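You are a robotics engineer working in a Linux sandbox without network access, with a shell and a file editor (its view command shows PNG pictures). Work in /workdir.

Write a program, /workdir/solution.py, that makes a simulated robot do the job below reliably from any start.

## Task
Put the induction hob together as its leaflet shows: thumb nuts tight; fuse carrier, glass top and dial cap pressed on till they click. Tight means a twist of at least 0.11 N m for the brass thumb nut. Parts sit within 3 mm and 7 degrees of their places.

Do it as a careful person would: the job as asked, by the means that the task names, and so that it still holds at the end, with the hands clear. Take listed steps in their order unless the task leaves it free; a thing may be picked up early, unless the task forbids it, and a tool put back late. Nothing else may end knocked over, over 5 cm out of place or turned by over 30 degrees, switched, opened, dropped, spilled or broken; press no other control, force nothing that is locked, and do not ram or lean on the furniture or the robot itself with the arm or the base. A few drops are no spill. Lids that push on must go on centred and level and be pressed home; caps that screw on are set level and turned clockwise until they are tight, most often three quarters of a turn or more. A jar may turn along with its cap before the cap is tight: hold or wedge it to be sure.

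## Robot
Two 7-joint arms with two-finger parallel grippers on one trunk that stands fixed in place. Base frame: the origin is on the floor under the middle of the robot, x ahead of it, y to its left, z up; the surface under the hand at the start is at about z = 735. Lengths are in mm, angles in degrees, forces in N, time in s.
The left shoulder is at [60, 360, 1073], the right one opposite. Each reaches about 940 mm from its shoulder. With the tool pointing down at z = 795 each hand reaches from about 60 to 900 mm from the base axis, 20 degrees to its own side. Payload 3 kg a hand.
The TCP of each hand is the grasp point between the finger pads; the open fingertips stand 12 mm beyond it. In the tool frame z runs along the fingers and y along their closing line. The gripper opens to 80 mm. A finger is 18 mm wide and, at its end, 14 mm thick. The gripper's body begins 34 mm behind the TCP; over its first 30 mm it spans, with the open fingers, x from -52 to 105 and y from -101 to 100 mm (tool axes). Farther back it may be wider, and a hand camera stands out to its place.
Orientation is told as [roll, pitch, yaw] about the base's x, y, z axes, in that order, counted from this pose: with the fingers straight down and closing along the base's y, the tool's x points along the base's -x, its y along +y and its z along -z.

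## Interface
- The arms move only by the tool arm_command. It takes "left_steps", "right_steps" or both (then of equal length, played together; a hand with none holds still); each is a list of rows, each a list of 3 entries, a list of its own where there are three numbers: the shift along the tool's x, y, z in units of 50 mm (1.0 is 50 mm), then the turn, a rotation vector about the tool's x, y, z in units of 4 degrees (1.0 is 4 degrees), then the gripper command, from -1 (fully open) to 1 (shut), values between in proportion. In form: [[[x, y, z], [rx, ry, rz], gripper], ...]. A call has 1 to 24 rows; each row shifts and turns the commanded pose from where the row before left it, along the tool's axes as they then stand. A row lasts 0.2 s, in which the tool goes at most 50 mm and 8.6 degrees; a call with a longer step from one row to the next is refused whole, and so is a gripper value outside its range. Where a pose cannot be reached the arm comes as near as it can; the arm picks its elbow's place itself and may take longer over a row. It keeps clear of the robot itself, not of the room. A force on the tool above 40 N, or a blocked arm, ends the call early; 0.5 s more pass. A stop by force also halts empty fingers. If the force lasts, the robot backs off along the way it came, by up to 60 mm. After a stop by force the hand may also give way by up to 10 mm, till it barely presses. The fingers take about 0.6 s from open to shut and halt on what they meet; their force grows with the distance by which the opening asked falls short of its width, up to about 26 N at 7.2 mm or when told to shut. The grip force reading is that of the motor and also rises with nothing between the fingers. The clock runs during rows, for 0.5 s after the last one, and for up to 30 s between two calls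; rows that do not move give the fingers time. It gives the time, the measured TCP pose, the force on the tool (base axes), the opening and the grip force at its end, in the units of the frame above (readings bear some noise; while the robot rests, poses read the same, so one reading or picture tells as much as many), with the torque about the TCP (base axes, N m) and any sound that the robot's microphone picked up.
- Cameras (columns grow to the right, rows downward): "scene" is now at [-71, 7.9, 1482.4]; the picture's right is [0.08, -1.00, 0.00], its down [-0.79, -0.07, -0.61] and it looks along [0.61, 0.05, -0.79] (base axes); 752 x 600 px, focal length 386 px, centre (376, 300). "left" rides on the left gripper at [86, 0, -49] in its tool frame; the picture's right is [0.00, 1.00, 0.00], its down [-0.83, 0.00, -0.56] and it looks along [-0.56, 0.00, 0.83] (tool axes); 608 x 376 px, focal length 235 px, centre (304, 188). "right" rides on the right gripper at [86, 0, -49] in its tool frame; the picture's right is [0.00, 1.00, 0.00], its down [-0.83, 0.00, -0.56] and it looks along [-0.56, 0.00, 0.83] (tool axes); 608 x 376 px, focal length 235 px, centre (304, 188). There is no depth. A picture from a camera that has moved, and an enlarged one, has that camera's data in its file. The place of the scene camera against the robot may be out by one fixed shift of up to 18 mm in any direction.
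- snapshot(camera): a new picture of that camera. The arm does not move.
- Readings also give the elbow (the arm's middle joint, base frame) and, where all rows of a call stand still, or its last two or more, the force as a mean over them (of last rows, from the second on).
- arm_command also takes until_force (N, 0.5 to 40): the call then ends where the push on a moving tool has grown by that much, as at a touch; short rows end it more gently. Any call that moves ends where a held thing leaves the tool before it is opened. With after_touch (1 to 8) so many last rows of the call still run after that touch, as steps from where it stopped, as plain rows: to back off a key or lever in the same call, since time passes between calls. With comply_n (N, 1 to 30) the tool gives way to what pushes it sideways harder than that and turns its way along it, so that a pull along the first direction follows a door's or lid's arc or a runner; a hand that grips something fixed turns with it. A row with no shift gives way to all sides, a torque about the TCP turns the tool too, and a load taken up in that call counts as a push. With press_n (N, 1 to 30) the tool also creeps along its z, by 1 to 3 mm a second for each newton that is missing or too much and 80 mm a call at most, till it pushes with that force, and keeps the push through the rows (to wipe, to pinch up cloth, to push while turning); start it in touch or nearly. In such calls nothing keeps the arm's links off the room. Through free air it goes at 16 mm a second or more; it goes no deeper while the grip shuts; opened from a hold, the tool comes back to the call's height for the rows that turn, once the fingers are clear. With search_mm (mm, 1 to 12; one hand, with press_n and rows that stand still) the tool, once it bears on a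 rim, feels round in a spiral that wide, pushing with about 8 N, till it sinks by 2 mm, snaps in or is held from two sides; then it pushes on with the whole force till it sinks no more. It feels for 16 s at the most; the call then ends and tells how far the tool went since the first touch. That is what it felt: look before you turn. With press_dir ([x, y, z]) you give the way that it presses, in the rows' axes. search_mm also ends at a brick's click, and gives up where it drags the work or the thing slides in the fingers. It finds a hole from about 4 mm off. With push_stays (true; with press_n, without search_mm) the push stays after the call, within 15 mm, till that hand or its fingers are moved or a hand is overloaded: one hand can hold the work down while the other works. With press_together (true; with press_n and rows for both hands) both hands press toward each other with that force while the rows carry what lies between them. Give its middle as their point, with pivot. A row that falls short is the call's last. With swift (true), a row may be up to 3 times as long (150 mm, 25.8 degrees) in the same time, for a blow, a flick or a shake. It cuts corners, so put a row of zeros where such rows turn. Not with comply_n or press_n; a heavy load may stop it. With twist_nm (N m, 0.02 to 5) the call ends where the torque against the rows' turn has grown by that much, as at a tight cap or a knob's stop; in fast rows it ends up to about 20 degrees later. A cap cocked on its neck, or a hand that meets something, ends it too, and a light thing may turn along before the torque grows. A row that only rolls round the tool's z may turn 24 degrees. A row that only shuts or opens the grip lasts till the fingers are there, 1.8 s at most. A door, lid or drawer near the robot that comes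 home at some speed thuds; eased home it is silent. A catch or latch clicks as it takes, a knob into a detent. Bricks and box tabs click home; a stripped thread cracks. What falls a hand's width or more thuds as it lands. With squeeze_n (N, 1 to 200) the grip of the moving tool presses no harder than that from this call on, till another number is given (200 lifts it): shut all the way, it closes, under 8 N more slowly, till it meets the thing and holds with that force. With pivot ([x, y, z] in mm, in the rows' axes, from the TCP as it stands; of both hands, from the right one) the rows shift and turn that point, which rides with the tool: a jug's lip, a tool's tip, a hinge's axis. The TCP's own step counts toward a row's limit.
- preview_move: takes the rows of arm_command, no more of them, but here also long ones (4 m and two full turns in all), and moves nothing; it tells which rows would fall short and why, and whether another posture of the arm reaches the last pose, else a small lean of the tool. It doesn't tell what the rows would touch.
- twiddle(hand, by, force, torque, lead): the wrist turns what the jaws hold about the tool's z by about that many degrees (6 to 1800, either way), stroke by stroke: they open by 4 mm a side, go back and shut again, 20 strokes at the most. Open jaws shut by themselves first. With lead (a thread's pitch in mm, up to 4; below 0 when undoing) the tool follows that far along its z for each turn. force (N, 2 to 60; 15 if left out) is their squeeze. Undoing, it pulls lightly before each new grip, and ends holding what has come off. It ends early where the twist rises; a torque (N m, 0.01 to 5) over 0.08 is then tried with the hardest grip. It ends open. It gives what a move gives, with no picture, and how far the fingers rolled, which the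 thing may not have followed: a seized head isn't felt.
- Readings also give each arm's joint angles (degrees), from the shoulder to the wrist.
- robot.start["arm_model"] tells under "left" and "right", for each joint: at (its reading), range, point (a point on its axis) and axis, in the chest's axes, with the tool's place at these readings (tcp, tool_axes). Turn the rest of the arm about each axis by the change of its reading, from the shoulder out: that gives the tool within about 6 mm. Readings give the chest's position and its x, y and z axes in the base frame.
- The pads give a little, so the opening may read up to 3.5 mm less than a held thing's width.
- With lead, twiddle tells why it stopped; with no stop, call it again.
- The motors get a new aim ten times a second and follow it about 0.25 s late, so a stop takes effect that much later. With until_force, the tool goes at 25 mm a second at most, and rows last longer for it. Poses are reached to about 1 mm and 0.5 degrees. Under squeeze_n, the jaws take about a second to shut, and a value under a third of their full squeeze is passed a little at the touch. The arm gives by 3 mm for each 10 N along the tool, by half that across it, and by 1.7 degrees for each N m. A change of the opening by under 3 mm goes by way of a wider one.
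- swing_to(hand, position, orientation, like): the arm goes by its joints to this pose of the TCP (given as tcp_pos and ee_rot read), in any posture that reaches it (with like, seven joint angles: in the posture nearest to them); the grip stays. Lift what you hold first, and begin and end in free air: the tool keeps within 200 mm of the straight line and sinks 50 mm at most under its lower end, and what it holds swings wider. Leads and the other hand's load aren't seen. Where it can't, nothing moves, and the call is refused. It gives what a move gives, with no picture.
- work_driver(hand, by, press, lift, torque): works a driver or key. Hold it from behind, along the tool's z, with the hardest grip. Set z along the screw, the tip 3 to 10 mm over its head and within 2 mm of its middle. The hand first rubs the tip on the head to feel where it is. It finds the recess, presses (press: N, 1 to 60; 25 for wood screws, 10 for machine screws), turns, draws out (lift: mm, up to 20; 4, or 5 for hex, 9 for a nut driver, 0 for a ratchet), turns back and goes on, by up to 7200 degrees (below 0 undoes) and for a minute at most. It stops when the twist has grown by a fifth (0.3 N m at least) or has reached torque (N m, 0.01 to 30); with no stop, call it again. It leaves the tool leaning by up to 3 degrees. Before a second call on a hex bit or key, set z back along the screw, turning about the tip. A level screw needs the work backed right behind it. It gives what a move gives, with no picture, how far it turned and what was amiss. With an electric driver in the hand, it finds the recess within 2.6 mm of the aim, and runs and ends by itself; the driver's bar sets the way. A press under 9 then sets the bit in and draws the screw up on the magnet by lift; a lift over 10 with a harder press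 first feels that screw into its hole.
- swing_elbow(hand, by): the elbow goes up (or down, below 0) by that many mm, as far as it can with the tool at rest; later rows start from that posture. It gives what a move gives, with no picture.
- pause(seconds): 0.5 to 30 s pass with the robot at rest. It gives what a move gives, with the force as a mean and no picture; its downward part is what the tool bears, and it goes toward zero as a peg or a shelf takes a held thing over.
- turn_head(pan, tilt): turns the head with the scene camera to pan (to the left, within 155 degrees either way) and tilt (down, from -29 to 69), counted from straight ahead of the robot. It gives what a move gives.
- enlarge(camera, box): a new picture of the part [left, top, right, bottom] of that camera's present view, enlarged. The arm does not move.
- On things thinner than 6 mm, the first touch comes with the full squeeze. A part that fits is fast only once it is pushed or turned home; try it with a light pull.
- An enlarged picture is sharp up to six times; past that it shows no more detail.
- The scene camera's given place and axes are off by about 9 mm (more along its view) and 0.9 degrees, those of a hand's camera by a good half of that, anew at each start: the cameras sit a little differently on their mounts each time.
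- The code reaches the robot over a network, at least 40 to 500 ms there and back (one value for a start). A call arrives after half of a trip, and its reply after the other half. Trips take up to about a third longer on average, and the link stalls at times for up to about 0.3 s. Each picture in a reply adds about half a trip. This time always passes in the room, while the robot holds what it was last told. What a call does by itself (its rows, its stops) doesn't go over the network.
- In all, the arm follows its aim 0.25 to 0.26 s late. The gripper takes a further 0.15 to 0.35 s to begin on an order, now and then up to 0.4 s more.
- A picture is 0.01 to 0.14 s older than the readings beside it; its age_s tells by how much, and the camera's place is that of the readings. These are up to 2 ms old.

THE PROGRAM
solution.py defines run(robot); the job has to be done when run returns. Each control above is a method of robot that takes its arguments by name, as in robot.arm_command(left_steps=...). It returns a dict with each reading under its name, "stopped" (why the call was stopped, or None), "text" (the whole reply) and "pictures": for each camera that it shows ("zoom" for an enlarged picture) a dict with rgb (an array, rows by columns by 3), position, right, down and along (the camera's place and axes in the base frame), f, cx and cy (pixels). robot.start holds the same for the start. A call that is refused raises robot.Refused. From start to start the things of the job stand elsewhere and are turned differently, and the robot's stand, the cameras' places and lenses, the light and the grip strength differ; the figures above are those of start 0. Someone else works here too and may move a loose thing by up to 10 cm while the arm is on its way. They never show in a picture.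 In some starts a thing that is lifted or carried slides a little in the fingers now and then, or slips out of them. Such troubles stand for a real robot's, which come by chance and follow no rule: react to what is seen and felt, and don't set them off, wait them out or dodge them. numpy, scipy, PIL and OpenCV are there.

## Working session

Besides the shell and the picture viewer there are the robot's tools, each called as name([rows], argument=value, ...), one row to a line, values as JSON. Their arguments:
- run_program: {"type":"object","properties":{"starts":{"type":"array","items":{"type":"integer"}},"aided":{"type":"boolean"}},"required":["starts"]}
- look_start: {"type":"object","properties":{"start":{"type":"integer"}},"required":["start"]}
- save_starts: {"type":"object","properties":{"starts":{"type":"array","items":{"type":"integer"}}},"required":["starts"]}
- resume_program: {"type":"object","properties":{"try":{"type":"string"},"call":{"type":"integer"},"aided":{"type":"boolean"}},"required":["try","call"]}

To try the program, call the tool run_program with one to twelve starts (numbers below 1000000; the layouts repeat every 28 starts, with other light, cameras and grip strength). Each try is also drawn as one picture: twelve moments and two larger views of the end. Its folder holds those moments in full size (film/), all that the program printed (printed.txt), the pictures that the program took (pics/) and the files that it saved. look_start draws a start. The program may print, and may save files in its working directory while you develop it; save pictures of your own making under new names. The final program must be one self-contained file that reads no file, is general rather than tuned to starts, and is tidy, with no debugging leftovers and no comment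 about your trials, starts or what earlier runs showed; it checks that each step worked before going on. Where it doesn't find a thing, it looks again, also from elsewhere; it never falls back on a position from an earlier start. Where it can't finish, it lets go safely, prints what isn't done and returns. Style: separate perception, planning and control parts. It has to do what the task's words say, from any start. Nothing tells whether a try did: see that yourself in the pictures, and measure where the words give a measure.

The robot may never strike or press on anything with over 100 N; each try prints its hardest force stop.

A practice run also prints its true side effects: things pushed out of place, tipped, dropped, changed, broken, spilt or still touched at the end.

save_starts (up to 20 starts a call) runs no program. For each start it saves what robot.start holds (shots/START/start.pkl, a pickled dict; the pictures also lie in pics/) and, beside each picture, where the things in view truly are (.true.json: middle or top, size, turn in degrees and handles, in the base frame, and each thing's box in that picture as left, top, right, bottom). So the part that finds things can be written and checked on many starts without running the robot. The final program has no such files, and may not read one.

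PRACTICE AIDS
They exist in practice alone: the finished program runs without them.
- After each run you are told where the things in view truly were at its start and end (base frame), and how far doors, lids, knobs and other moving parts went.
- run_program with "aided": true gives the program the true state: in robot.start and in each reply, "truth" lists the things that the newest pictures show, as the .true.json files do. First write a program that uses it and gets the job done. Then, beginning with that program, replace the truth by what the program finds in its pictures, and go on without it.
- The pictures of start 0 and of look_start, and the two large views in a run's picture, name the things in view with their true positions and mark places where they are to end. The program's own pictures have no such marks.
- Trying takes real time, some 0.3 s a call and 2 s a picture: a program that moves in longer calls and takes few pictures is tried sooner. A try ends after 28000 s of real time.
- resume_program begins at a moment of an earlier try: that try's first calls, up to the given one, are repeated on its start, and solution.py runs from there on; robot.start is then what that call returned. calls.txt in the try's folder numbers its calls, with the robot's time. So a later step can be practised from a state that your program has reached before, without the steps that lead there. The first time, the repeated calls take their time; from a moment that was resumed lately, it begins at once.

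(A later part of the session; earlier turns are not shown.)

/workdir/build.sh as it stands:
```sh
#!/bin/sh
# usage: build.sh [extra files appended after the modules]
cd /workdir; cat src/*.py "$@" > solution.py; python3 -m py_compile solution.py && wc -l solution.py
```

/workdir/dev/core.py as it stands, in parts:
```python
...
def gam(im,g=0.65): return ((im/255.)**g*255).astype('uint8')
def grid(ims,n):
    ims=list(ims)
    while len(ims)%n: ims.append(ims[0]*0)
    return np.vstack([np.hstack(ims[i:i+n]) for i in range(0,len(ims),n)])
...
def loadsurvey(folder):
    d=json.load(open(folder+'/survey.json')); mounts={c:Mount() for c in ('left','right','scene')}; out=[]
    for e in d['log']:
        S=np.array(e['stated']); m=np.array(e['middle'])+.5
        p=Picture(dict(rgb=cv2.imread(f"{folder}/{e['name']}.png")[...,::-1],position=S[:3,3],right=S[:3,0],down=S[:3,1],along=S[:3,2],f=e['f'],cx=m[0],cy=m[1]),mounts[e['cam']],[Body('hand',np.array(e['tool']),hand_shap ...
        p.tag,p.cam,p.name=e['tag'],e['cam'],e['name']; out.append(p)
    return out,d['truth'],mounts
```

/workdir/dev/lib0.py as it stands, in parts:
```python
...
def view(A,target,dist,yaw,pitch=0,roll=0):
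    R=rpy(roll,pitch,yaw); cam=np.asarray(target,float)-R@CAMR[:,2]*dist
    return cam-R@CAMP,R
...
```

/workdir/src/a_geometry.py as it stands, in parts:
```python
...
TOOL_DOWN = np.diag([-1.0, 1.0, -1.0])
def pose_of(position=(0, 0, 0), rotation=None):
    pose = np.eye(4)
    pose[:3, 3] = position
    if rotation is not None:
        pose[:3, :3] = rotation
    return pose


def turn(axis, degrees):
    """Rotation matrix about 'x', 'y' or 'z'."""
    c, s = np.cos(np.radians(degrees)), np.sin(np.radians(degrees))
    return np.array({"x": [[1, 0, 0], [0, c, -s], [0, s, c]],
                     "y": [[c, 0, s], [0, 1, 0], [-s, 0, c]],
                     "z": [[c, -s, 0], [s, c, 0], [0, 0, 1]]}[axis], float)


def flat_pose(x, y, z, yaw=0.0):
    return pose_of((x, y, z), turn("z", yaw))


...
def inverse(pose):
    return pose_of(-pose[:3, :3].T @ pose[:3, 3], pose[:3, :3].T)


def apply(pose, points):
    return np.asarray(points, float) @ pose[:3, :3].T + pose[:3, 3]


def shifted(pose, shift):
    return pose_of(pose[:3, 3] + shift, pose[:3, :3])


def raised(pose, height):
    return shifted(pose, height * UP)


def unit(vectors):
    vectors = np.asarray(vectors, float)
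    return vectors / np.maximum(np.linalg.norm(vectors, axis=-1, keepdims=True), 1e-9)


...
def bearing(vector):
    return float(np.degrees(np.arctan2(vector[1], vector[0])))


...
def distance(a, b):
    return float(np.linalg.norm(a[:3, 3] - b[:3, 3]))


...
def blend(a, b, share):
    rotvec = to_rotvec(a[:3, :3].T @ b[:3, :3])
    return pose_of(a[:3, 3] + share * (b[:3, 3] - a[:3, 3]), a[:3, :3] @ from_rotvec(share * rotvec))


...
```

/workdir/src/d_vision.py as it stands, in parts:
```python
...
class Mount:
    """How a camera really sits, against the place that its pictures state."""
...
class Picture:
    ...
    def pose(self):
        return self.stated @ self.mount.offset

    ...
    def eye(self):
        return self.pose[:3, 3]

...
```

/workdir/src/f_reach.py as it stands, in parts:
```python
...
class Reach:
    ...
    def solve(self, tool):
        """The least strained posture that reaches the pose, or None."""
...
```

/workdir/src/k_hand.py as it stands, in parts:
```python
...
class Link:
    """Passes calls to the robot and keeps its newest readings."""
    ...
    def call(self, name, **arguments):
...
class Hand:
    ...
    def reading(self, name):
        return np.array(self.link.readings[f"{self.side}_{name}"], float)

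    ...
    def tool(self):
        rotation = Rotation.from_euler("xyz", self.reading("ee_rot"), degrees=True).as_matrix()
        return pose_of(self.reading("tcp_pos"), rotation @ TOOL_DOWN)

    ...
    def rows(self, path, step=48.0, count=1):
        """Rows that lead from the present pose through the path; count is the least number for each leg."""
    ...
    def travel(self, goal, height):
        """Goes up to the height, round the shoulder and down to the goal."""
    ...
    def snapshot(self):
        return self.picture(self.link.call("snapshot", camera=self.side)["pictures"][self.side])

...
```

View /workdir/tmp/a.png

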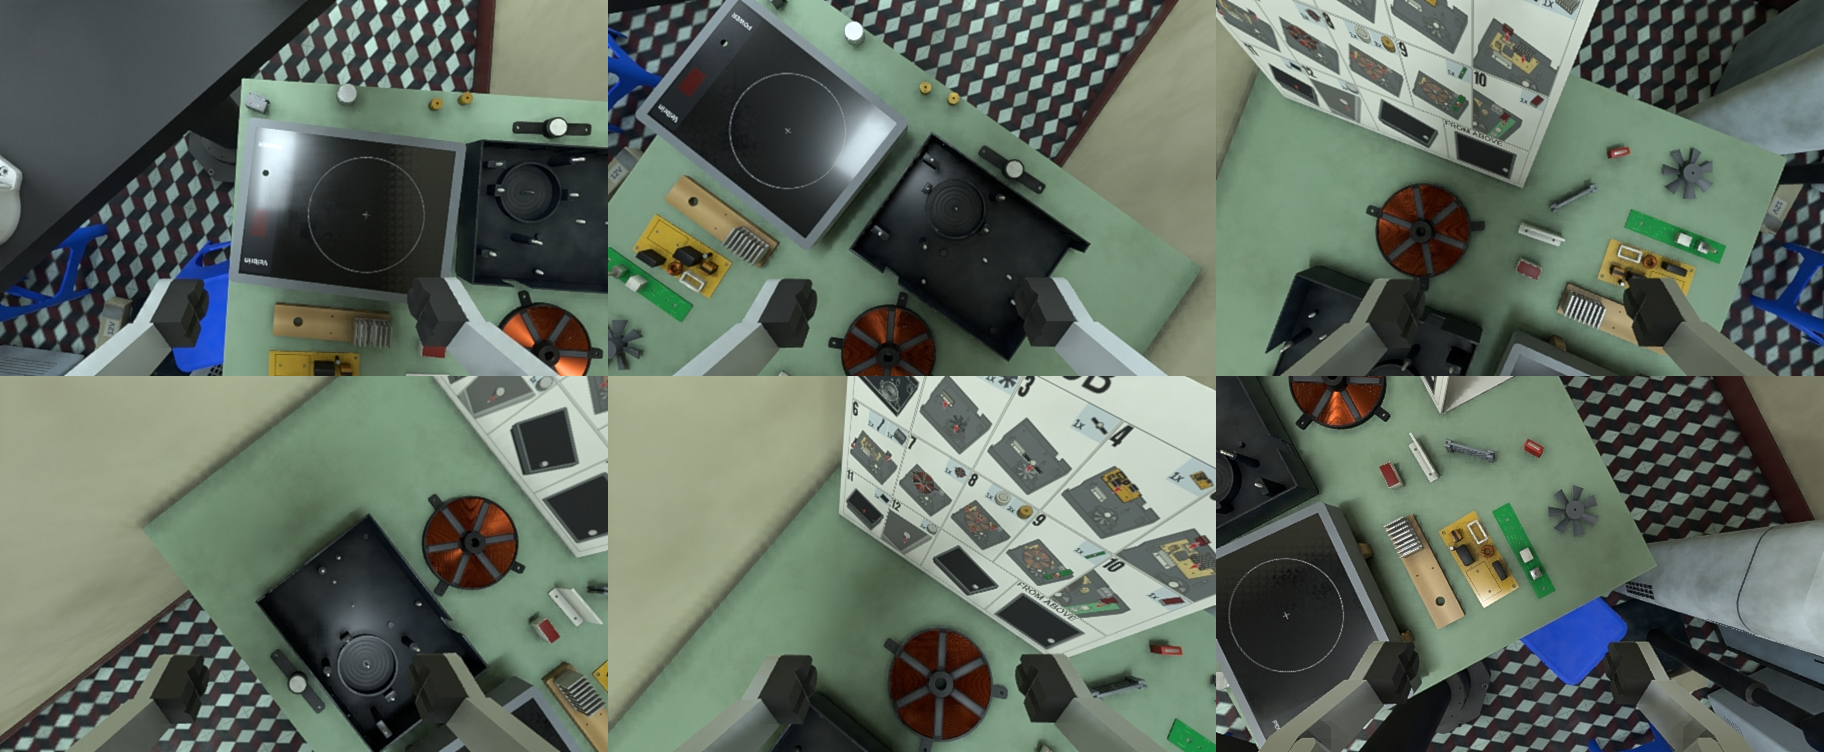

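```bash
cd /workdir; cat > dev/harness.py <<'EOF'


import json
class Dev:
    def __init__(s,robot):
        s.link=Link(robot); s.hands=[Hand(s.link,k) for k in ('left','right')]; s.known=[]; s.log=[]; s.last=[]
        s.note(robot.start); call=s.link.call
        def logged(n,**k):
            o=call(n,**k); s.note(o); return o
        s.link.call=logged
    def note(s,o):
        if o.get('truth'): s.last=o['truth']
        for t in o.get('truth',[]):
            if not any(k['name']==t['name'] and np.linalg.norm(np.subtract(k['centre'],t['centre']))<8 for k in s.known): s.known.append(t)
    def keep(s,h,p,tag):
        n=f'v{len(s.log):03d}'; cv2.imwrite(n+'.png',p.rgb[...,::-1])
        s.log.append(dict(name=n,tag=tag,cam=h.side if h else 'scene',stated=p.stated.tolist(),f=p.focal,middle=p.middle.tolist(),tool=h.tool.tolist() if h else None,opening=h.opening if h else None))
        json.dump(dict(log=s.log,truth=s.known),open('survey.json','w'))
    def park(s,h): h.travel(pose_of((390,-h.reach.sign*400,1120),turn('z',h.reach.sign*90)@TOOL_DOWN),1090)
    def get(s,name): return [k for k in s.known if k['name']==name][-1]
def lines(o): return [l for l in o['text'].split('\n') if not l.startswith(('left_','right_','clock','chest','head','left joints','right joints'))]
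def show(pose): return np.r_[pose[:3,3],Rotation.from_matrix(pose[:3,:3]).as_euler('xyz',degrees=True)].round(1).tolist()
EOF
cat > dev/t3.py <<'EOF'
def run(robot):
    D=Dev(robot); L,R=D.hands
    g=D.get('hob glass top'); G=flat_pose(*g['centre'][:2],763.5,g['yaw'])
    def grip(side,gap): return flat_pose(0,0,0,side)@pose_of((156.2+9+1+gap,0,22.5),turn('y',5)@turn('z',180)@TOOL_DOWN)
    def both(pl,pr,step=20,count=1,**k):
        a,b=L.rows([pl],step,count),R.rows([pr],step,count); n=max(len(a),len(b))
        return D.link.call('arm_command',left_steps=L.rows([pl],step,n),right_steps=R.rows([pr],step,n),**k)
    def rep(t,o): print(t,o['clock'],o['stopped'],[(show(h.tool),o[h.side+'_force'],o[h.side+'_wrist_torque']) for h in D.hands],round(distance(L.tool,R.tool),1),lines(o))
    gl,gr=G@grip(180,4),G@grip(0,4)
    print(show(gl),[h.reach.solve(t) and h.reach.solve(t).joints.round() for h,t in((L,gl),(R,gr))])
    L.travel(raised(gl,70),900); R.travel(raised(gr,70),900)
    both(raised(gl,30),raised(gr,30))
    rep('down',both(gl,gr))
    P=dict(press_n=20,press_together=True)
    rep('squeeze',both(L.tool,R.tool,count=8,**P))
    rep('pause',D.link.call('pause',seconds=1))
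    rep('lift',both(raised(L.tool,20),raised(R.tool,20),step=5,**P))
    rep('pause',D.link.call('pause',seconds=1))
    rep('lift',both(raised(L.tool,110),raised(R.tool,110),step=15,**P))
    rep('pause',D.link.call('pause',seconds=3))
    for h in D.hands: D.keep(h,h.snapshot(),['under',0])
    D.keep(None,Picture(D.link.call('enlarge',camera='scene',box=[240,200,480,420])['pictures']['zoom'],Mount()),['under',0])
    print([(t['name'],apply(inverse(G),t['centre']).round().tolist(),t['size'],t['yaw'],t['tilt']) for t in D.known if any(k in t['name'] for k in('glass','sensor','nut','rack'))])
    rep('lower',both(raised(L.tool,-120),raised(R.tool,-120),step=15,**P))
    rep('set',both(raised(L.tool,-16),raised(R.tool,-16),step=2,until_force=4,**P))
    rep('open',both(L.tool@pose_of((10,0,0)),R.tool@pose_of((10,0,0)),step=3))
    both(raised(L.tool,150),raised(R.tool,150))
EOF
./build.sh dev/harness.py dev/t3.py
```

```text
901 solution.py
```

run_program(starts=[0], aided=true)

```text
start 0: the program ran to its end; ended at 31 s after 19 calls; force stops 0; side effects: none; picture: runs/012_start0/film.png
truly, at the start (base frame, mm): hob base middle [689.0, 343.0, 761.0], turned -135.0 degrees; hob fan rotor middle [759.0, -249.0, 743.0], turned 5.0 degrees; hob fan bracket middle [587.0, 443.0, 741.0], turned -133.0 degrees; air guide middle [765.0, 15.0, 748.0], turned -132.0 degrees; hob main board middle [635.0, -121.0, 746.0], turned -132.0 degrees; hob heat sink middle [634.0, 1.0, 753.0], turned -136.0 degrees; mains inlet middle [238.0, 104.0, 745.0], turned 27.0 degrees; vent grille middle [800.0, -57.0, 747.0], turned -177.0 degrees; hob coil middle [845.0, 197.0, 744.0], turned -134.0 degrees; green key board middle [670.0, -190.0,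 752.0], turned -45.0 degrees; display module middle [724.0, 55.0, 744.0], turned 133.0 degrees; red fuse carrier middle [837.0, -155.0, 744.0], turned 79.0 degrees; brass thumb nut middle [430.0, 322.0, 741.0], turned -18.0 degrees; brass thumb nut middle [455.0, 365.0, 741.0], turned 101.0 degrees; hob glass top middle [458.0, 93.0, 778.0], turned -138.0 degrees; hob dial cap middle [322.0, 223.0, 743.0], turned -46.0 degrees
truly, at the end (base frame, mm): hob base middle [689.0, 343.0, 761.0], turned -135.0 degrees; hob fan rotor middle [759.0, -249.0, 743.0], turned 5.0 degrees; hob fan bracket middle [587.0, 443.0, 741.0], turned -133.0 degrees; air guide middle [765.0, 15.0, 748.0], turned -132.0 degrees; hob main board middle [635.0, -121.0, 746.0], turned -132.0 degrees; hob heat sink middle [634.0, 1.0, 753.0], turned -136.0 degrees; mains inlet middle [238.0, 104.0, 745.0], turned 27.0 degrees; vent grille middle [800.0, -57.0, 747.0], turned -177.0 degrees; hob coil middle [845.0, 197.0, 744.0], turned -134.0 degrees; heat sensor middle [376.0, -16.0, 743.0], turned 147.0 degrees; green key board middle [670.0, -190.0, 752.0], turned -45.0 degrees; display module middle [724.0, 55.0, 744.0], turned 133.0 degrees; red fuse carrier middle [837.0, -155.0, 744.0], turned 79.0 degrees; brass thumb nut middle [430.0, 322.0, 741.0], turned -18.0 degrees; brass thumb nut middle [455.0, 365.0, 741.0], turned 101.0 degrees; hob glass top middle [463.0, 98.0, 778.0], turned -138.0 degrees
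, -138.1], [-15.9, -13.2, 0.2], [-0.16, 0.14, 0.12])] 331.5 []
pause 14.6 None [([580.5, 204.9, 787.8, 179.9, 4.3, 41.9], [13.7, 12.1, -0.4], [0.11, -0.16, -0.29]), ([335.5, -18.2, 783.1, -179.7, 4.1, -138.1], [-15.4, -13.4, 0.5], [-0.17, 0.19, 0.07])] 331.4 []
lift 16.1 None [([574.3, 197.6, 807.0, 180.0, 4.9, 41.9], [1.3, -0.8, 1.1], [0.05, 0.06, -0.05]), ([339.6, -13.6, 805.3, -179.8, 5.0, -138.1], [-3.4, -3.5, -1.1], [-0.05, 0.06, 0.18])] 315.7 []
pause 17.7 None [([574.2, 197.8, 807.0, 180.0, 5.0, 42.0], [-0.1, 0.0, 1.9], [0.03, -0.01, -0.03]), ([340.8, -12.5, 806.4, -179.9, 5.3, -138.4], [1.5, -0.6, 0.0], [0.01, -0.02, 0.0])] 314.2 []
lift 19.9 None [([539.5, 166.5, 915.4, -179.9, 5.0, 42.1], [-0.7, -0.3, 0.0], [0.0, 0.01, 0.03]), ([375.9, 20.1, 916.5, -179.9, 5.2, -138.3], [0.0, -0.2, -0.8], [0.0, 0.01, 0.01])] 219.5 []
pause 23.5 None [([539.2, 166.8, 916.3, -179.9, 5.0, 42.1], [0.6, -0.8, 0.3], [0.01, 0.0, -0.02]), ([376.3, 19.6, 917.1, -179.9, 5.3, -138.4], [0.8, 0.1, -0.3], [-0.02, 0.0, -0.02])] 219.6 []
[('hob fan bracket', [-330.0, -174.0, -22.0], [126.0, 34.0, 12.0], -133.0, 0), ('brass thumb nut', [-132.0, -189.0, -22.0], [18.0, 18.0, 12.0], -18.0, 0), ('brass thumb nut', [-180.0, -204.0, -22.0], [18.0, 18.0, 12.0], 101.0, 0), ('hob glass top', [0.0, 0.0, 14.0], [312.0, 236.0, 31.0], -138.0, 0), ('heat sensor', [134.0, 26.0, -20.0], [22.0, 22.0, 17.0], 147.0, 0)]
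lower 26.1 stopped in row 8 (right hand): the arm was blocked; the commanded pose is now the measured one [([515.3, 144.5, 830.4, -179.9, 5.0, 42.1], [0.7, -0.6, -0.6], [0.0, -0.02, 0.01]), ([400.5, 42.3, 829.9, -179.9, 5.0, -138.4], [0.1, 0.3, 0.7], [-0.01, 0.01, 0.0])] 153.7 ['the right wrist leant on something, up to 16 N', 'stops so far: 1', 'stopped in row 8 (right hand): the arm was blocked; the commanded pose is now the measured one']
set 27.2 stopped in row 3 (right hand): the arm was blocked; the commanded pose is now the measured one [([515.4, 149.1, 827.8, -179.8, 4.9, 43.1], [-0.3, 0.2, 0.2], [-0.01, 0.01, 0.0]), ([402.1, 45.0, 827.4, -179.9, 4.9, -138.2], [-0.3, -0.1, 0.2], [0.0, 0.01, 0.03])] 153.9 ['the right wrist leant on something, up to 32 N', 'stops so far: 2', 'stopped in row 3 (right hand): the arm was blocked; the commanded pose is now the measured one']
open 28.6 None [([523.3, 155.7, 827.4, -179.9, 4.9, 43.1], [0.2, -0.3, 0.6], [0.01, 0.02, -0.01]), ([393.8, 38.3, 826.7, -179.9, 4.9, -138.2], [-0.7, 0.1, 0.2], [0.02, 0.01, -0.02])] 174.8 ['stops so far: 2']
```

```bash
cd /workdir; head -5 runs/012_start0/printed.txt | cut -c1-400; ls runs/012_start0/film; cat runs/012_start0/calls.txt | cut -c1-110 | head -14
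```

```text
[584.5, 206.9, 786.0, 180.0, 5.0, 42.0] [array([  16.,   30.,    0.,  125.,    9.,   29., -130.]), array([ 54.,  18.,  -3., 151.,  -0.,   6.,  10.])]
down 10.7 None [([585.5, 207.5, 786.4, -179.9, 5.0, 42.1], [-0.4, 1.0, 0.3], [-0.02, 0.0, -0.03]), ([330.9, -20.8, 786.6, -179.9, 5.3, -138.3], [-0.5, 0.2, 0.5], [-0.02, -0.02, -0.01])] 342.0 []
squeeze 13.0 None [([580.5, 204.9, 787.8, 179.9, 4.3, 41.9], [13.7, 12.9, 0.9], [0.13, -0.17, -0.32]), ([335.4, -18.2, 783.1, -179.7, 4.1, -138.1], [-15.9, -13.2, 0.2], [-0.16, 0.14, 0.12])] 331.5 []
pause 14.6 None [([580.5, 204.9, 787.8, 179.9, 4.3, 41.9], [13.7, 12.1, -0.4], [0.11, -0.16, -0.29]), ([335.5, -18.2, 783.1, -179.7, 4.1, -138.1], [-15.4, -13.4, 0.5], [-0.17, 0.19, 0.07])] 331.4 []
lift 16.1 None [([574.3, 197.6, 807.0, 180.0, 4.9, 41.9], [1.3, -0.8, 1.1], [0.05, 0.06, -0.05]), ([339.6, -13.6, 805.3, -179.8, 5.0, -138.1], [-3.4, -3.5, -1.1], [-0.05, 0.06, 0.18])] 315.7 []
00_0s.png
01_5s.png
02_5s.png
03_11s.png
04_11s.png
05_16s.png
06_16s.png
07_24s.png
08_24s.png
09_29s.png
10_29s.png
11_31s.png
1 4.4 s arm_command
2 5.3 s arm_command
3 7.5 s arm_command
4 8.4 s arm_command
5 9.7 s arm_command
6 10.7 s arm_command
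7 13.0 s arm_command
8 14.6 s pause
9 16.1 s arm_command
10 17.7 s pause
11 19.9 s arm_command
12 23.5 s pause
13 23.6 s snapshot
14 23.8 s snapshot
```

View /workdir/runs/012_start0/film.png

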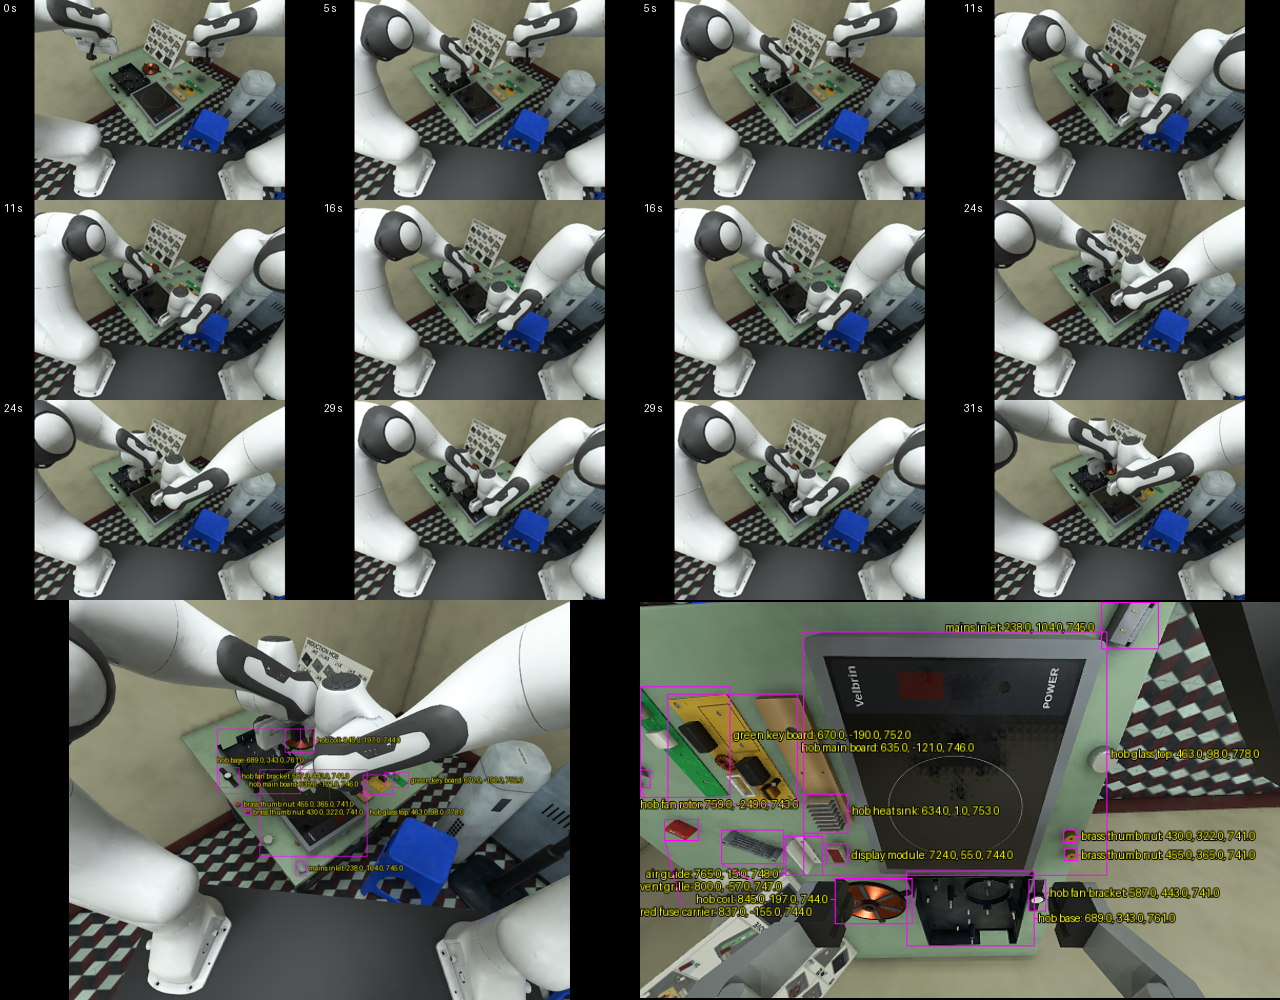

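```bash
cd /workdir; cat >> dev/harness.py <<'EOF'
def both(D,pl,pr,step=20,count=1,**k):
    L,R=D.hands; a,b=L.rows([pl],step,count),R.rows([pr],step,count); n=max(len(a),len(b))
    return D.link.call('arm_command',left_steps=L.rows([pl],step,n),right_steps=R.rows([pr],step,n),**k)
def rep2(D,t,o):
    L,R=D.hands; u=unit(R.tool[:3,3]-L.tool[:3,3])
    print(t,o['stopped'] or '','z',[round(float(h.tool[2,3]),1) for h in D.hands],'tilt',[show(h.tool)[4] for h in D.hands],'sq',[round(float(h.reading('force')@u),1) for h in D.hands],'fz',[o[h.side+'_force'][2] for h in D.hands],'gap',round(distance(L.tool,R.tool),1),lines(o) or '')
EOF
cat > dev/t3.py <<'EOF'
def run(robot):
    D=Dev(robot); L,R=D.hands
    for i in range(7):
        both(D,raised(L.tool,1.5),raised(R.tool,1.5))
        rep2(D,'up',D.link.call('pause',seconds=1))
    for h in D.hands: D.keep(h,h.snapshot(),['under',0])
EOF
./build.sh dev/harness.py dev/t3.py
```

```text
886 solution.py
```

resume_program(try="012_start0", call=8, aided=true)

```text
start 0: the program ran to its end; ended at 32 s after 16 calls; force stops 0; side effects: hob top is still touched; picture: runs/013_start0/film.png
truly, at the start (base frame, mm): hob base middle [689.0, 343.0, 761.0], turned -135.0 degrees; hob fan rotor middle [759.0, -249.0, 743.0], turned 5.0 degrees; hob fan bracket middle [587.0, 443.0, 741.0], turned -133.0 degrees; air guide middle [765.0, 15.0, 748.0], turned -132.0 degrees; hob main board middle [635.0, -121.0, 746.0], turned -132.0 degrees; hob heat sink middle [634.0, 1.0, 753.0], turned -136.0 degrees; mains inlet middle [238.0, 104.0, 745.0], turned 27.0 degrees; vent grille middle [800.0, -57.0, 747.0], turned -177.0 degrees; hob coil middle [845.0, 197.0, 744.0], turned -134.0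 degrees; green key board middle [670.0, -190.0, 752.0], turned -45.0 degrees; display module middle [724.0, 55.0, 744.0], turned 133.0 degrees; red fuse carrier middle [837.0, -155.0, 744.0], turned 79.0 degrees; brass thumb nut middle [430.0, 322.0, 741.0], turned -18.0 degrees; brass thumb nut middle [455.0, 365.0, 741.0], turned 101.0 degrees; hob glass top middle [458.0, 93.0, 778.0], turned -138.0 degrees; hob dial cap middle [322.0, 223.0, 743.0], turned -46.0 degrees
truly, at the end (base frame, mm): hob base middle [689.0, 343.0, 761.0], turned -135.0 degrees; hob fan rotor middle [759.0, -249.0, 743.0], turned 5.0 degrees; hob fan bracket middle [587.0, 443.0, 741.0], turned -133.0 degrees; air guide middle [765.0, 15.0, 748.0], turned -132.0 degrees; hob main board middle [635.0, -121.0, 746.0], turned -132.0 degrees; hob heat sink middle [634.0, 1.0, 753.0], turned -136.0 degrees; mains inlet middle [238.0, 104.0, 745.0], turned 27.0 degrees; vent grille middle [800.0, -57.0, 747.0], turned -177.0 degrees; hob coil middle [845.0, 197.0, 744.0], turned -134.0 degrees; heat sensor middle [376.0, -16.0, 743.0], turned 147.0 degrees; green key board middle [670.0, -190.0, 752.0], turned -45.0 degrees; display module middle [724.0, 55.0, 744.0], turned 133.0 degrees; red fuse carrier middle [837.0, -155.0, 744.0], turned 79.0 degrees; brass thumb nut middle [496.0, 242.0, 741.0], turned -133.0 degrees; brass thumb nut middle [430.0, 322.0, 741.0], turned -18.0 degrees; brass thumb nut middle [455.0, 365.0, 741.0], turned 101.0 degrees
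up  z [789.7, 784.5] tilt [4.3, 3.9] sq [-19.9, 20.9] fz [-0.2, -0.3] gap 331.5 
up  z [791.1, 786.0] tilt [4.3, 3.9] sq [-21.6, 19.9] fz [0.0, -1.4] gap 331.5 
up  z [793.1, 787.5] tilt [4.3, 3.9] sq [-20.4, 21.5] fz [0.4, 0.2] gap 331.5 
up  z [794.5, 789.2] tilt [4.3, 4.0] sq [-20.0, 19.9] fz [-0.6, 0.0] gap 331.8 
up  z [796.2, 790.0] tilt [4.3, 3.9] sq [-21.0, 20.0] fz [-1.0, -1.2] gap 331.4 
up  z [797.4, 791.6] tilt [4.3, 3.9] sq [-20.6, 21.1] fz [-0.5, -0.4] gap 331.2 
up  z [798.4, 793.5] tilt [4.3, 3.9] sq [-20.1, 20.5] fz [-0.2, -1.4] gap 331.4
```

```bash
cd /workdir/dev; python3 -c "
from core import *
P,T,M=loadsurvey('../runs/013_start0')
print([t for t in T if 'glass' in t['name']])
cv2.imwrite('../tmp/a.png',cv2.resize(gam(grid([p.rgb[...,::-1] for p in P],2)),None,fx=1.4,fy=1.4))
"
```

```text
[{'name': 'hob glass top', 'centre': [458.0, 94.0, 778.0], 'size': [312.0, 236.0, 31.0], 'yaw': -138.0, 'tilt': 0, 'foot_top_z': [763.0, 794.0]}]
```

View /workdir/tmp/a.png

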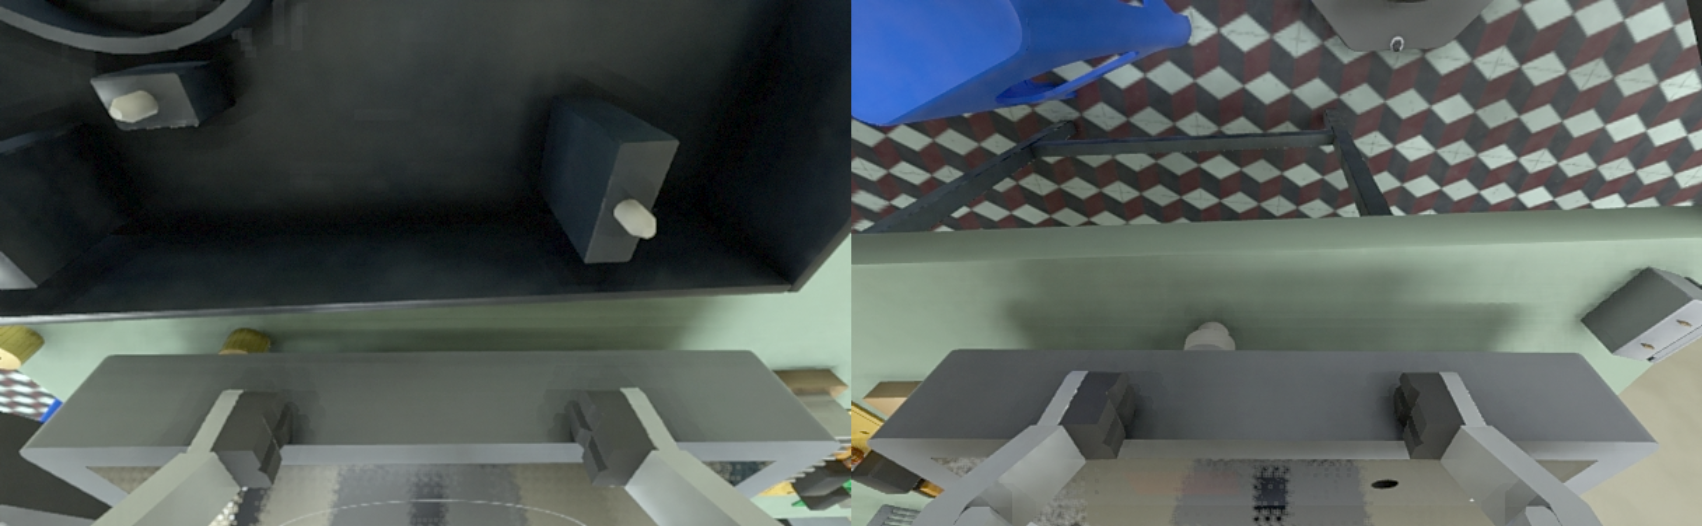

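```bash
cd /workdir; cat > dev/t3.py <<'EOF'
def run(robot):
    D=Dev(robot); L,R=D.hands
    G=flat_pose(458,93.5,763.5,-138); grips=[inverse(G)@h.tool for h in D.hands]
    def glass(t):
        D.keep(L,L.snapshot(),[t,0]); D.keep(R,R.snapshot(),[t,0]); print([(t['centre'],t['yaw'],t['tilt']) for t in D.last if 'glass top' in t['name']],[(t['centre'],t['yaw']) for t in D.last if 'base' in t['name']])
    def carry(P,step=20,**k):
        a,b=P@grips[0],P@grips[1]; u=unit(R.tool[:3,3]-L.tool[:3,3])
        sq=(R.reading('force')-L.reading('force'))@u/2
        more=(22-sq)*0.15-(distance(L.tool,R.tool)-distance(a,b))/2
        return both(D,shifted(a,more*u),shifted(b,-more*u),step,**k)
    rep2(D,'up',carry(raised(G,20),5)); rep2(D,'up',carry(raised(G,120),15)); rep2(D,'p',D.link.call('pause',seconds=2)); glass('up')
    print([(t['name'],apply(inverse(G),t['centre']).round().tolist(),t['size'],t['yaw'],t['tilt']) for t in D.known if any(k in t['name'] for k in('rest','sensor','nut','rack'))])
    B=flat_pose(689,343,735.4,-135)
    for s in (.33,.66,1): rep2(D,'over',carry(blend(raised(G,120),raised(B,70),s)))
    rep2(D,'over',carry(raised(B,50))); glass('over')
    for z in range(46,20,-3):
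        o=carry(raised(B,z),3); rep2(D,z,o)
        if o['left_force'][2]+o['right_force'][2]>8: break
    glass('down')
EOF
./build.sh dev/harness.py dev/t3.py
```

```text
899 solution.py
```

resume_program(try="012_start0", call=8, aided=true)

```text
start 0: the program ran to its end; ended at 37 s after 21 calls; force stops 0; side effects: hob base is still touched; picture: runs/014_start0/film.png
truly, at the start (base frame, mm): hob base middle [689.0, 343.0, 761.0], turned -135.0 degrees; hob fan rotor middle [759.0, -249.0, 743.0], turned 5.0 degrees; hob fan bracket middle [587.0, 443.0, 741.0], turned -133.0 degrees; air guide middle [765.0, 15.0, 748.0], turned -132.0 degrees; hob main board middle [635.0, -121.0, 746.0], turned -132.0 degrees; hob heat sink middle [634.0, 1.0, 753.0], turned -136.0 degrees; mains inlet middle [238.0, 104.0, 745.0], turned 27.0 degrees; vent grille middle [800.0, -57.0, 747.0], turned -177.0 degrees; hob coil middle [845.0, 197.0, 744.0], turned -134.0 degrees; green key board middle [670.0, -190.0, 752.0], turned -45.0 degrees; display module middle [724.0, 55.0, 744.0], turned 133.0 degrees; red fuse carrier middle [837.0, -155.0, 744.0], turned 79.0 degrees; brass thumb nut middle [430.0, 322.0, 741.0], turned -18.0 degrees; brass thumb nut middle [455.0, 365.0, 741.0], turned 101.0 degrees; hob glass top middle [458.0, 93.0, 778.0], turned -138.0 degrees; hob dial cap middle [322.0, 223.0, 743.0], turned -46.0 degrees
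truly, at the end (base frame, mm): hob base middle [689.0, 343.0, 761.0], turned -135.0 degrees; hob fan rotor middle [759.0, -249.0, 743.0], turned 5.0 degrees; hob fan bracket middle [587.0, 443.0, 741.0], turned -133.0 degrees; mains inlet middle [238.0, 104.0, 745.0], turned 27.0 degrees; hob coil middle [845.0, 197.0, 744.0], turned -134.0 degrees; brass thumb nut middle [430.0, 322.0, 741.0], turned -18.0 degrees; brass thumb nut middle [455.0, 365.0, 741.0], turned 101.0 degrees; hob glass top middle [462.0, 97.0, 778.0], turned -138.0 degrees; hob dial cap middle [322.0, 223.0, 743.0], turned -46.0 degrees; glass rest middle [459.0, 94.0, 749.0], turned -138.0 degrees; hob parts rack middle [589.0, -43.0, 740.0], turned -136.0 degrees; hob leaflet middle [1064.0, 92.0, 868.0], turned -135.0 degrees
up  z [806.8, 806.5] tilt [5.0, 4.9] sq [0.4, -0.1] fz [1.8, -0.4] gap 312.9 
up  z [906.1, 903.6] tilt [4.5, 4.6] sq [0.3, 0.0] fz [-0.4, 0.0] gap 307.8 
p  z [906.2, 903.4] tilt [4.5, 4.6] sq [-0.3, 0.1] fz [-0.6, 0.2] gap 308.0 
[([462.0, 97.0, 778.0], -138.0, 0)] [([689.0, 343.0, 761.0], -135.0)]
[('hob fan bracket', [-330.0, -173.0, -22.0], [126.0, 34.0, 12.0], -133.0, 0), ('heat sensor', [134.0, 27.0, -20.0], [22.0, 22.0, 17.0], 147.0, 0), ('brass thumb nut', [-128.0, -85.0, -22.0], [18.0, 18.0, 12.0], -133.0, 0), ('brass thumb nut', [-132.0, -189.0, -22.0], [18.0, 18.0, 12.0], -18.0, 0), ('brass thumb nut', [-179.0, -204.0, -22.0], [18.0, 18.0, 12.0], 101.0, 0)]
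over  z [881.7, 876.3] tilt [4.4, 3.5] sq [0.3, 0.3] fz [0.6, 0.8] gap 301.5 
over  z [857.3, 852.2] tilt [4.2, 4.2] sq [0.3, 0.8] fz [0.6, -0.2] gap 295.8 
over  z [829.1, 825.2] tilt [4.3, 3.8] sq [0.2, -0.0] fz [-0.3, 0.7] gap 289.0 
over  z [808.7, 805.9] tilt [4.2, 3.9] sq [0.8, 0.4] fz [0.8, 0.1] gap 282.4 
[([462.0, 97.0, 778.0], -138.0, 0)] [([689.0, 343.0, 761.0], -135.0)]
46  z [805.4, 800.8] tilt [4.2, 4.2] sq [0.4, -0.6] fz [0.1, 0.2] gap 275.4 
43  z [802.7, 798.4] tilt [4.2, 4.0] sq [-0.4, -0.1] fz [0.3, -0.2] gap 269.4 
40  z [798.7, 795.3] tilt [4.2, 4.0] sq [-0.3, -0.5] fz [-0.6, -0.3] gap 262.7 
37  z [796.1, 792.7] tilt [4.6, 4.0] sq [-0.2, -0.2] fz [-0.7, 0.8] gap 256.2 
34  z [792.5, 791.1] tilt [4.2, 4.1] sq [0.1, -0.3] fz [0.1, 3.2] gap 251.9 
31  z [791.8, 791.0] tilt [4.2, 4.0] sq [-0.1, -0.7] fz [0.0, 3.8] gap 250.7 ['right hand out of reach, approached as far as the arm can: row 1 (row 1: the arm is stretched; short by 4.0 mm and 0.0 degrees)']
28  z [790.1, 791.3] tilt [4.2, 4.1] sq [0.2, 0.7] fz [-0.3, 5.6] gap 250.0 ['right hand out of reach, approached as far as the arm can: row 2 (row 2: the arm is stretched; short by 4.0 mm and 0.0 degrees)']
25  z [787.6, 790.7] tilt [4.5, 4.2] sq [0.1, 4.0] fz [0.0, 11.8] gap 248.5 ['right hand out of reach, approached as far as the arm can: row 3 (row 3: the arm is stretched; short by 4.0 mm and 0.0 degrees)']
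[([462.0, 97.0, 778.0], -138.0, 0)] [([689.0, 343.0, 761.0], -135.0)]
```

```bash
cd /workdir
cat > dev/t3.py <<'EOF'
def run(robot):
    D=Dev(robot); L,R=D.hands
    def glass():
        D.keep(L,L.snapshot(),['g',0]); D.keep(R,R.snapshot(),['g',0]); o=D.link.call('snapshot',camera='scene'); g=[t for t in D.last if 'glass top' in t['name']][0]
        print('glass',g['centre'],g['yaw'],g['tilt']); return flat_pose(*g['centre'][:2],763.5,g['yaw'])
    g=D.get('hob glass top'); G=flat_pose(*g['centre'][:2],763.5,g['yaw'])
    def corner(w): return flat_pose(156.2,118.1,0,45)@pose_of((9-w/2+4,0,18),turn('z',180)@TOOL_DOWN)
    V={'corner':(40,corner(40),corner(40)),
       'outer':(0,pose_of((156.2+14+1+4,0,20),turn('y',5)@turn('z',90)@TOOL_DOWN),None),
       'pad':(80,pose_of((156.2+4-40*np.cos(np.radians(18))+3.6,0,30.5+2+11-12.4),turn('y',18)@turn('z',90)@TOOL_DOWN),None),
       'tip20':(80,pose_of((156.2+12.4+4,0,20),turn('y',20)@turn('z',180)@TOOL_DOWN),None)}
    for name,(w,a,b) in V.items():
        pl,pr=G@flat_pose(0,0,0,180)@a,G@a
        if name in('outer','pad'):
            for h,p in((L,pl),(R,pr)):
                q=p@pose_of(rotation=turn('z',180)); A,B=h.reach.solve(p),h.reach.solve(q)
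                if B and (not A or B.strain<A.strain): p[:]=q
        if not(L.reach.solve(pl) and R.reach.solve(pr)): print(name,'unreachable',L.reach.solve(pl),R.reach.solve(pr)); continue
        L.asked=R.asked=w
        L.travel(raised(pl,70),900); R.travel(raised(pr,70),900)
        both(D,raised(pl,35),raised(pr,35)); rep2(D,name,both(D,pl,pr))
        both(D,L.tool,R.tool,count=8,press_n=18,press_together=True); rep2(D,'sq',D.link.call('pause',seconds=1))
        for i in range(2):
            both(D,raised(L.tool,3),raised(R.tool,3)); rep2(D,'up',D.link.call('pause',seconds=1))
        G=glass()
        both(D,raised(L.tool,-5),raised(R.tool,-5)); u=unit(R.tool[:3,3]-L.tool[:3,3])
        both(D,shifted(L.tool,-9*u),shifted(R.tool,9*u),step=3); both(D,raised(L.tool,100),raised(R.tool,100))
EOF
./build.sh dev/harness.py dev/t3.py
```

```text
907 solution.py
```

run_program(starts=[0], aided=true)

```text
start 0: the program ran to its end; ended at 90 s after 72 calls; force stops 0; side effects: none; picture: runs/015_start0/film.png
truly, at the start (base frame, mm): hob base middle [689.0, 343.0, 761.0], turned -135.0 degrees; hob fan rotor middle [759.0, -249.0, 743.0], turned 5.0 degrees; hob fan bracket middle [587.0, 443.0, 741.0], turned -133.0 degrees; air guide middle [765.0, 15.0, 748.0], turned -132.0 degrees; hob main board middle [635.0, -121.0, 746.0], turned -132.0 degrees; hob heat sink middle [634.0, 1.0, 753.0], turned -136.0 degrees; mains inlet middle [238.0, 104.0, 745.0], turned 27.0 degrees; vent grille middle [800.0, -57.0, 747.0], turned -177.0 degrees; hob coil middle [845.0, 197.0, 744.0], turned -134.0 degrees; green key board middle [670.0, -190.0, 752.0], turned -45.0 degrees; display module middle [724.0, 55.0, 744.0], turned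 133.0 degrees; red fuse carrier middle [837.0, -155.0, 744.0], turned 79.0 degrees; brass thumb nut middle [430.0, 322.0, 741.0], turned -18.0 degrees; brass thumb nut middle [455.0, 365.0, 741.0], turned 101.0 degrees; hob glass top middle [458.0, 93.0, 778.0], turned -138.0 degrees; hob dial cap middle [322.0, 223.0, 743.0], turned -46.0 degrees
truly, at the end (base frame, mm): hob base middle [689.0, 343.0, 761.0], turned -135.0 degrees; hob fan rotor middle [759.0, -249.0, 743.0], turned 5.0 degrees; hob fan bracket middle [587.0, 443.0, 741.0], turned -133.0 degrees; air guide middle [765.0, 15.0, 748.0], turned -132.0 degrees; hob main board middle [635.0, -121.0, 746.0], turned -132.0 degrees; hob heat sink middle [634.0, 1.0, 753.0], turned -136.0 degrees; mains inlet middle [238.0, 104.0, 745.0], turned 27.0 degrees; vent grille middle [800.0, -57.0, 747.0], turned -177.0 degrees; hob coil middle [845.0, 197.0, 744.0], turned -134.0 degrees; heat sensor middle [376.0, -16.0, 743.0], turned 147.0 degrees; green key board middle [670.0, -190.0, 752.0], turned -45.0 degrees; display module middle [724.0, 55.0, 744.0], turned 133.0 degrees; red fuse carrier middle [837.0, -155.0, 744.0], turned 79.0 degrees; brass thumb nut middle [430.0, 322.0, 741.0], turned -18.0 degrees; brass thumb nut middle [455.0, 365.0, 741.0], turned 101.0 degrees; hob glass top middle [458.0, 94.0, 778.0], turned -138.0 degrees
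corner  z [780.6, 782.6] tilt [-0.1, 0.0] sq [0.0, 0.4] fz [0.5, 0.0] gap 378.9 
sq  z [780.4, 781.6] tilt [-0.2, -0.3] sq [-18.6, 18.6] fz [-0.5, 2.4] gap 368.2 
up  z [782.5, 782.1] tilt [-0.3, -0.4] sq [-17.3, 17.1] fz [-3.2, -2.3] gap 367.9 
up  z [785.4, 784.9] tilt [-0.3, -0.4] sq [-18.1, 17.3] fz [-3.2, -2.7] gap 368.3 
glass [457.0, 93.0, 782.0] -138.0 0
outer  z [782.7, 783.6] tilt [-0.1, -0.1] sq [0.5, 1.0] fz [0.6, 0.6] gap 349.9 
sq  z [783.9, 783.3] tilt [0.1, -0.2] sq [-16.9, 19.9] fz [-1.6, 6.9] gap 342.3 
up  z [786.5, 784.9] tilt [0.1, -0.2] sq [-15.5, 14.9] fz [-2.7, 0.2] gap 341.4 
up  z [788.6, 786.7] tilt [0.0, -0.3] sq [-13.6, 13.1] fz [-2.4, -2.1] gap 339.6 
glass [457.0, 93.0, 779.0] -138.0 1
pad  z [794.8, 794.1] tilt [-0.2, -0.1] sq [1.0, -1.1] fz [1.0, 0.9] gap 251.5 
sq  z [795.0, 793.5] tilt [0.1, -0.2] sq [-17.2, 17.7] fz [-4.1, -1.8] gap 243.0 
up  z [797.3, 796.1] tilt [0.0, -0.2] sq [-17.8, 17.8] fz [-4.0, -1.4] gap 242.9 
up  z [800.8, 799.1] tilt [0.0, -0.2] sq [-17.3, 17.9] fz [-4.6, -2.2] gap 242.6 
glass [458.0, 94.0, 784.0] -138.0 0
tip20  z [784.1, 784.3] tilt [19.8, 20.1] sq [0.7, -0.1] fz [0.1, 0.7] gap 345.5 
sq  z [786.1, 782.8] tilt [19.1, 19.3] sq [-17.2, 19.5] fz [0.2, -0.7] gap 336.8 
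up  z [788.7, 785.8] tilt [19.1, 19.4] sq [-16.2, 18.7] fz [-1.0, 0.3] gap 336.9 
up  z [791.5, 788.6] tilt [19.0, 19.3] sq [-17.8, 21.2] fz [-0.1, 0.4] gap 336.8 
glass [458.0, 94.0, 778.0] -138.0 0
```

```bash
cd /workdir
cat > dev/t3.py <<'EOF'
def cradle(corner,lean,w,depth=20):
    sx,sy=corner; R=lean@turn('z',bearing((sx,sy))+180)@TOOL_DOWN
    pads=[np.array([(x,s*y,z) for x in(-9,9) for y in(w/2,w/2+14) for z in(-6.5,11.5)])@R.T for s in(1,-1)]
    pads.sort(key=lambda p:-sx*p[:,0].mean())
    x=sx*(156.2-(sx*pads[0][:,0]).min()); y=sy*(118.1-(sy*pads[1][:,1]).min())
    z=30.5-depth-np.mean([(R@(-9,s*w/2,11.5))[2] for s in(1,-1)])
    return pose_of((x,y,z),R)
def run(robot):
    D=Dev(robot); L,R=D.hands
    def glass(t):
        D.keep(L,L.snapshot(),[t,0]); D.keep(R,R.snapshot(),[t,0]); D.link.call('snapshot',camera='scene'); print([(t['centre'],t['yaw'],t['tilt']) for t in D.last if 'glass top' in t['name'] or 'base' in t['name']])
    G=flat_pose(458,93,763.5,-138.2); B=flat_pose(689,343,735.4,-135); w=50
    out=bearing(apply(B,(156,118,0))-R.reach.shoulder)+135
    grips=[cradle((-1,-1),np.eye(3),w),cradle((1,1),turn('z',out)@turn('y',-18)@turn('z',-out),w)]
    print([[h.reach.solve(P@g) and h.reach.solve(P@g).joints.round().tolist() for P in (G,raised(B,30))] for h,g in zip(D.hands,grips)])
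    L.asked=R.asked=w; u=unit((G@grips[1]-G@grips[0])[:3,3]*(1,1,0))
    pl,pr=shifted(G@grips[0],-6*u),shifted(G@grips[1],6*u)
    L.travel(raised(pl,70),900); R.travel(raised(pr,70),900)
    both(D,raised(pl,35),raised(pr,35)); both(D,pl,pr)
    both(D,L.tool,R.tool,count=9,press_n=22,press_together=True); rep2(D,'sq',D.link.call('pause',seconds=1))
    print([show(inverse(G@g)@h.tool) for h,g in zip(D.hands,grips)])
    grips=[inverse(G)@h.tool for h in D.hands]
    def carry(P,step=20,**k):
        a,b=P@grips[0],P@grips[1]; u=unit(R.tool[:3,3]-L.tool[:3,3])
        sq=(R.reading('force')-L.reading('force'))@u/2
        assert sq>8
        more=(22-sq)*0.15+(distance(a,b)-distance(L.tool,R.tool))/2
        return both(D,shifted(a,more*u),shifted(b,-more*u),step,**k)
    rep2(D,'up',carry(raised(G,20),5)); rep2(D,'up',carry(raised(G,140),15)); rep2(D,'p',D.link.call('pause',seconds=2)); glass('up')
    for s in (.33,.66,1): rep2(D,'over',carry(blend(raised(G,140),raised(B,70),s)))
    rep2(D,'over',carry(raised(B,52))); glass('over')
    for z in range(46,10,-3):
        o=carry(raised(B,z),3); rep2(D,z,o)
        if o['left_force'][2]+o['right_force'][2]>8: break
    glass('down')
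EOF
./build.sh dev/harness.py dev/t3.py
```

```text
915 solution.py
```

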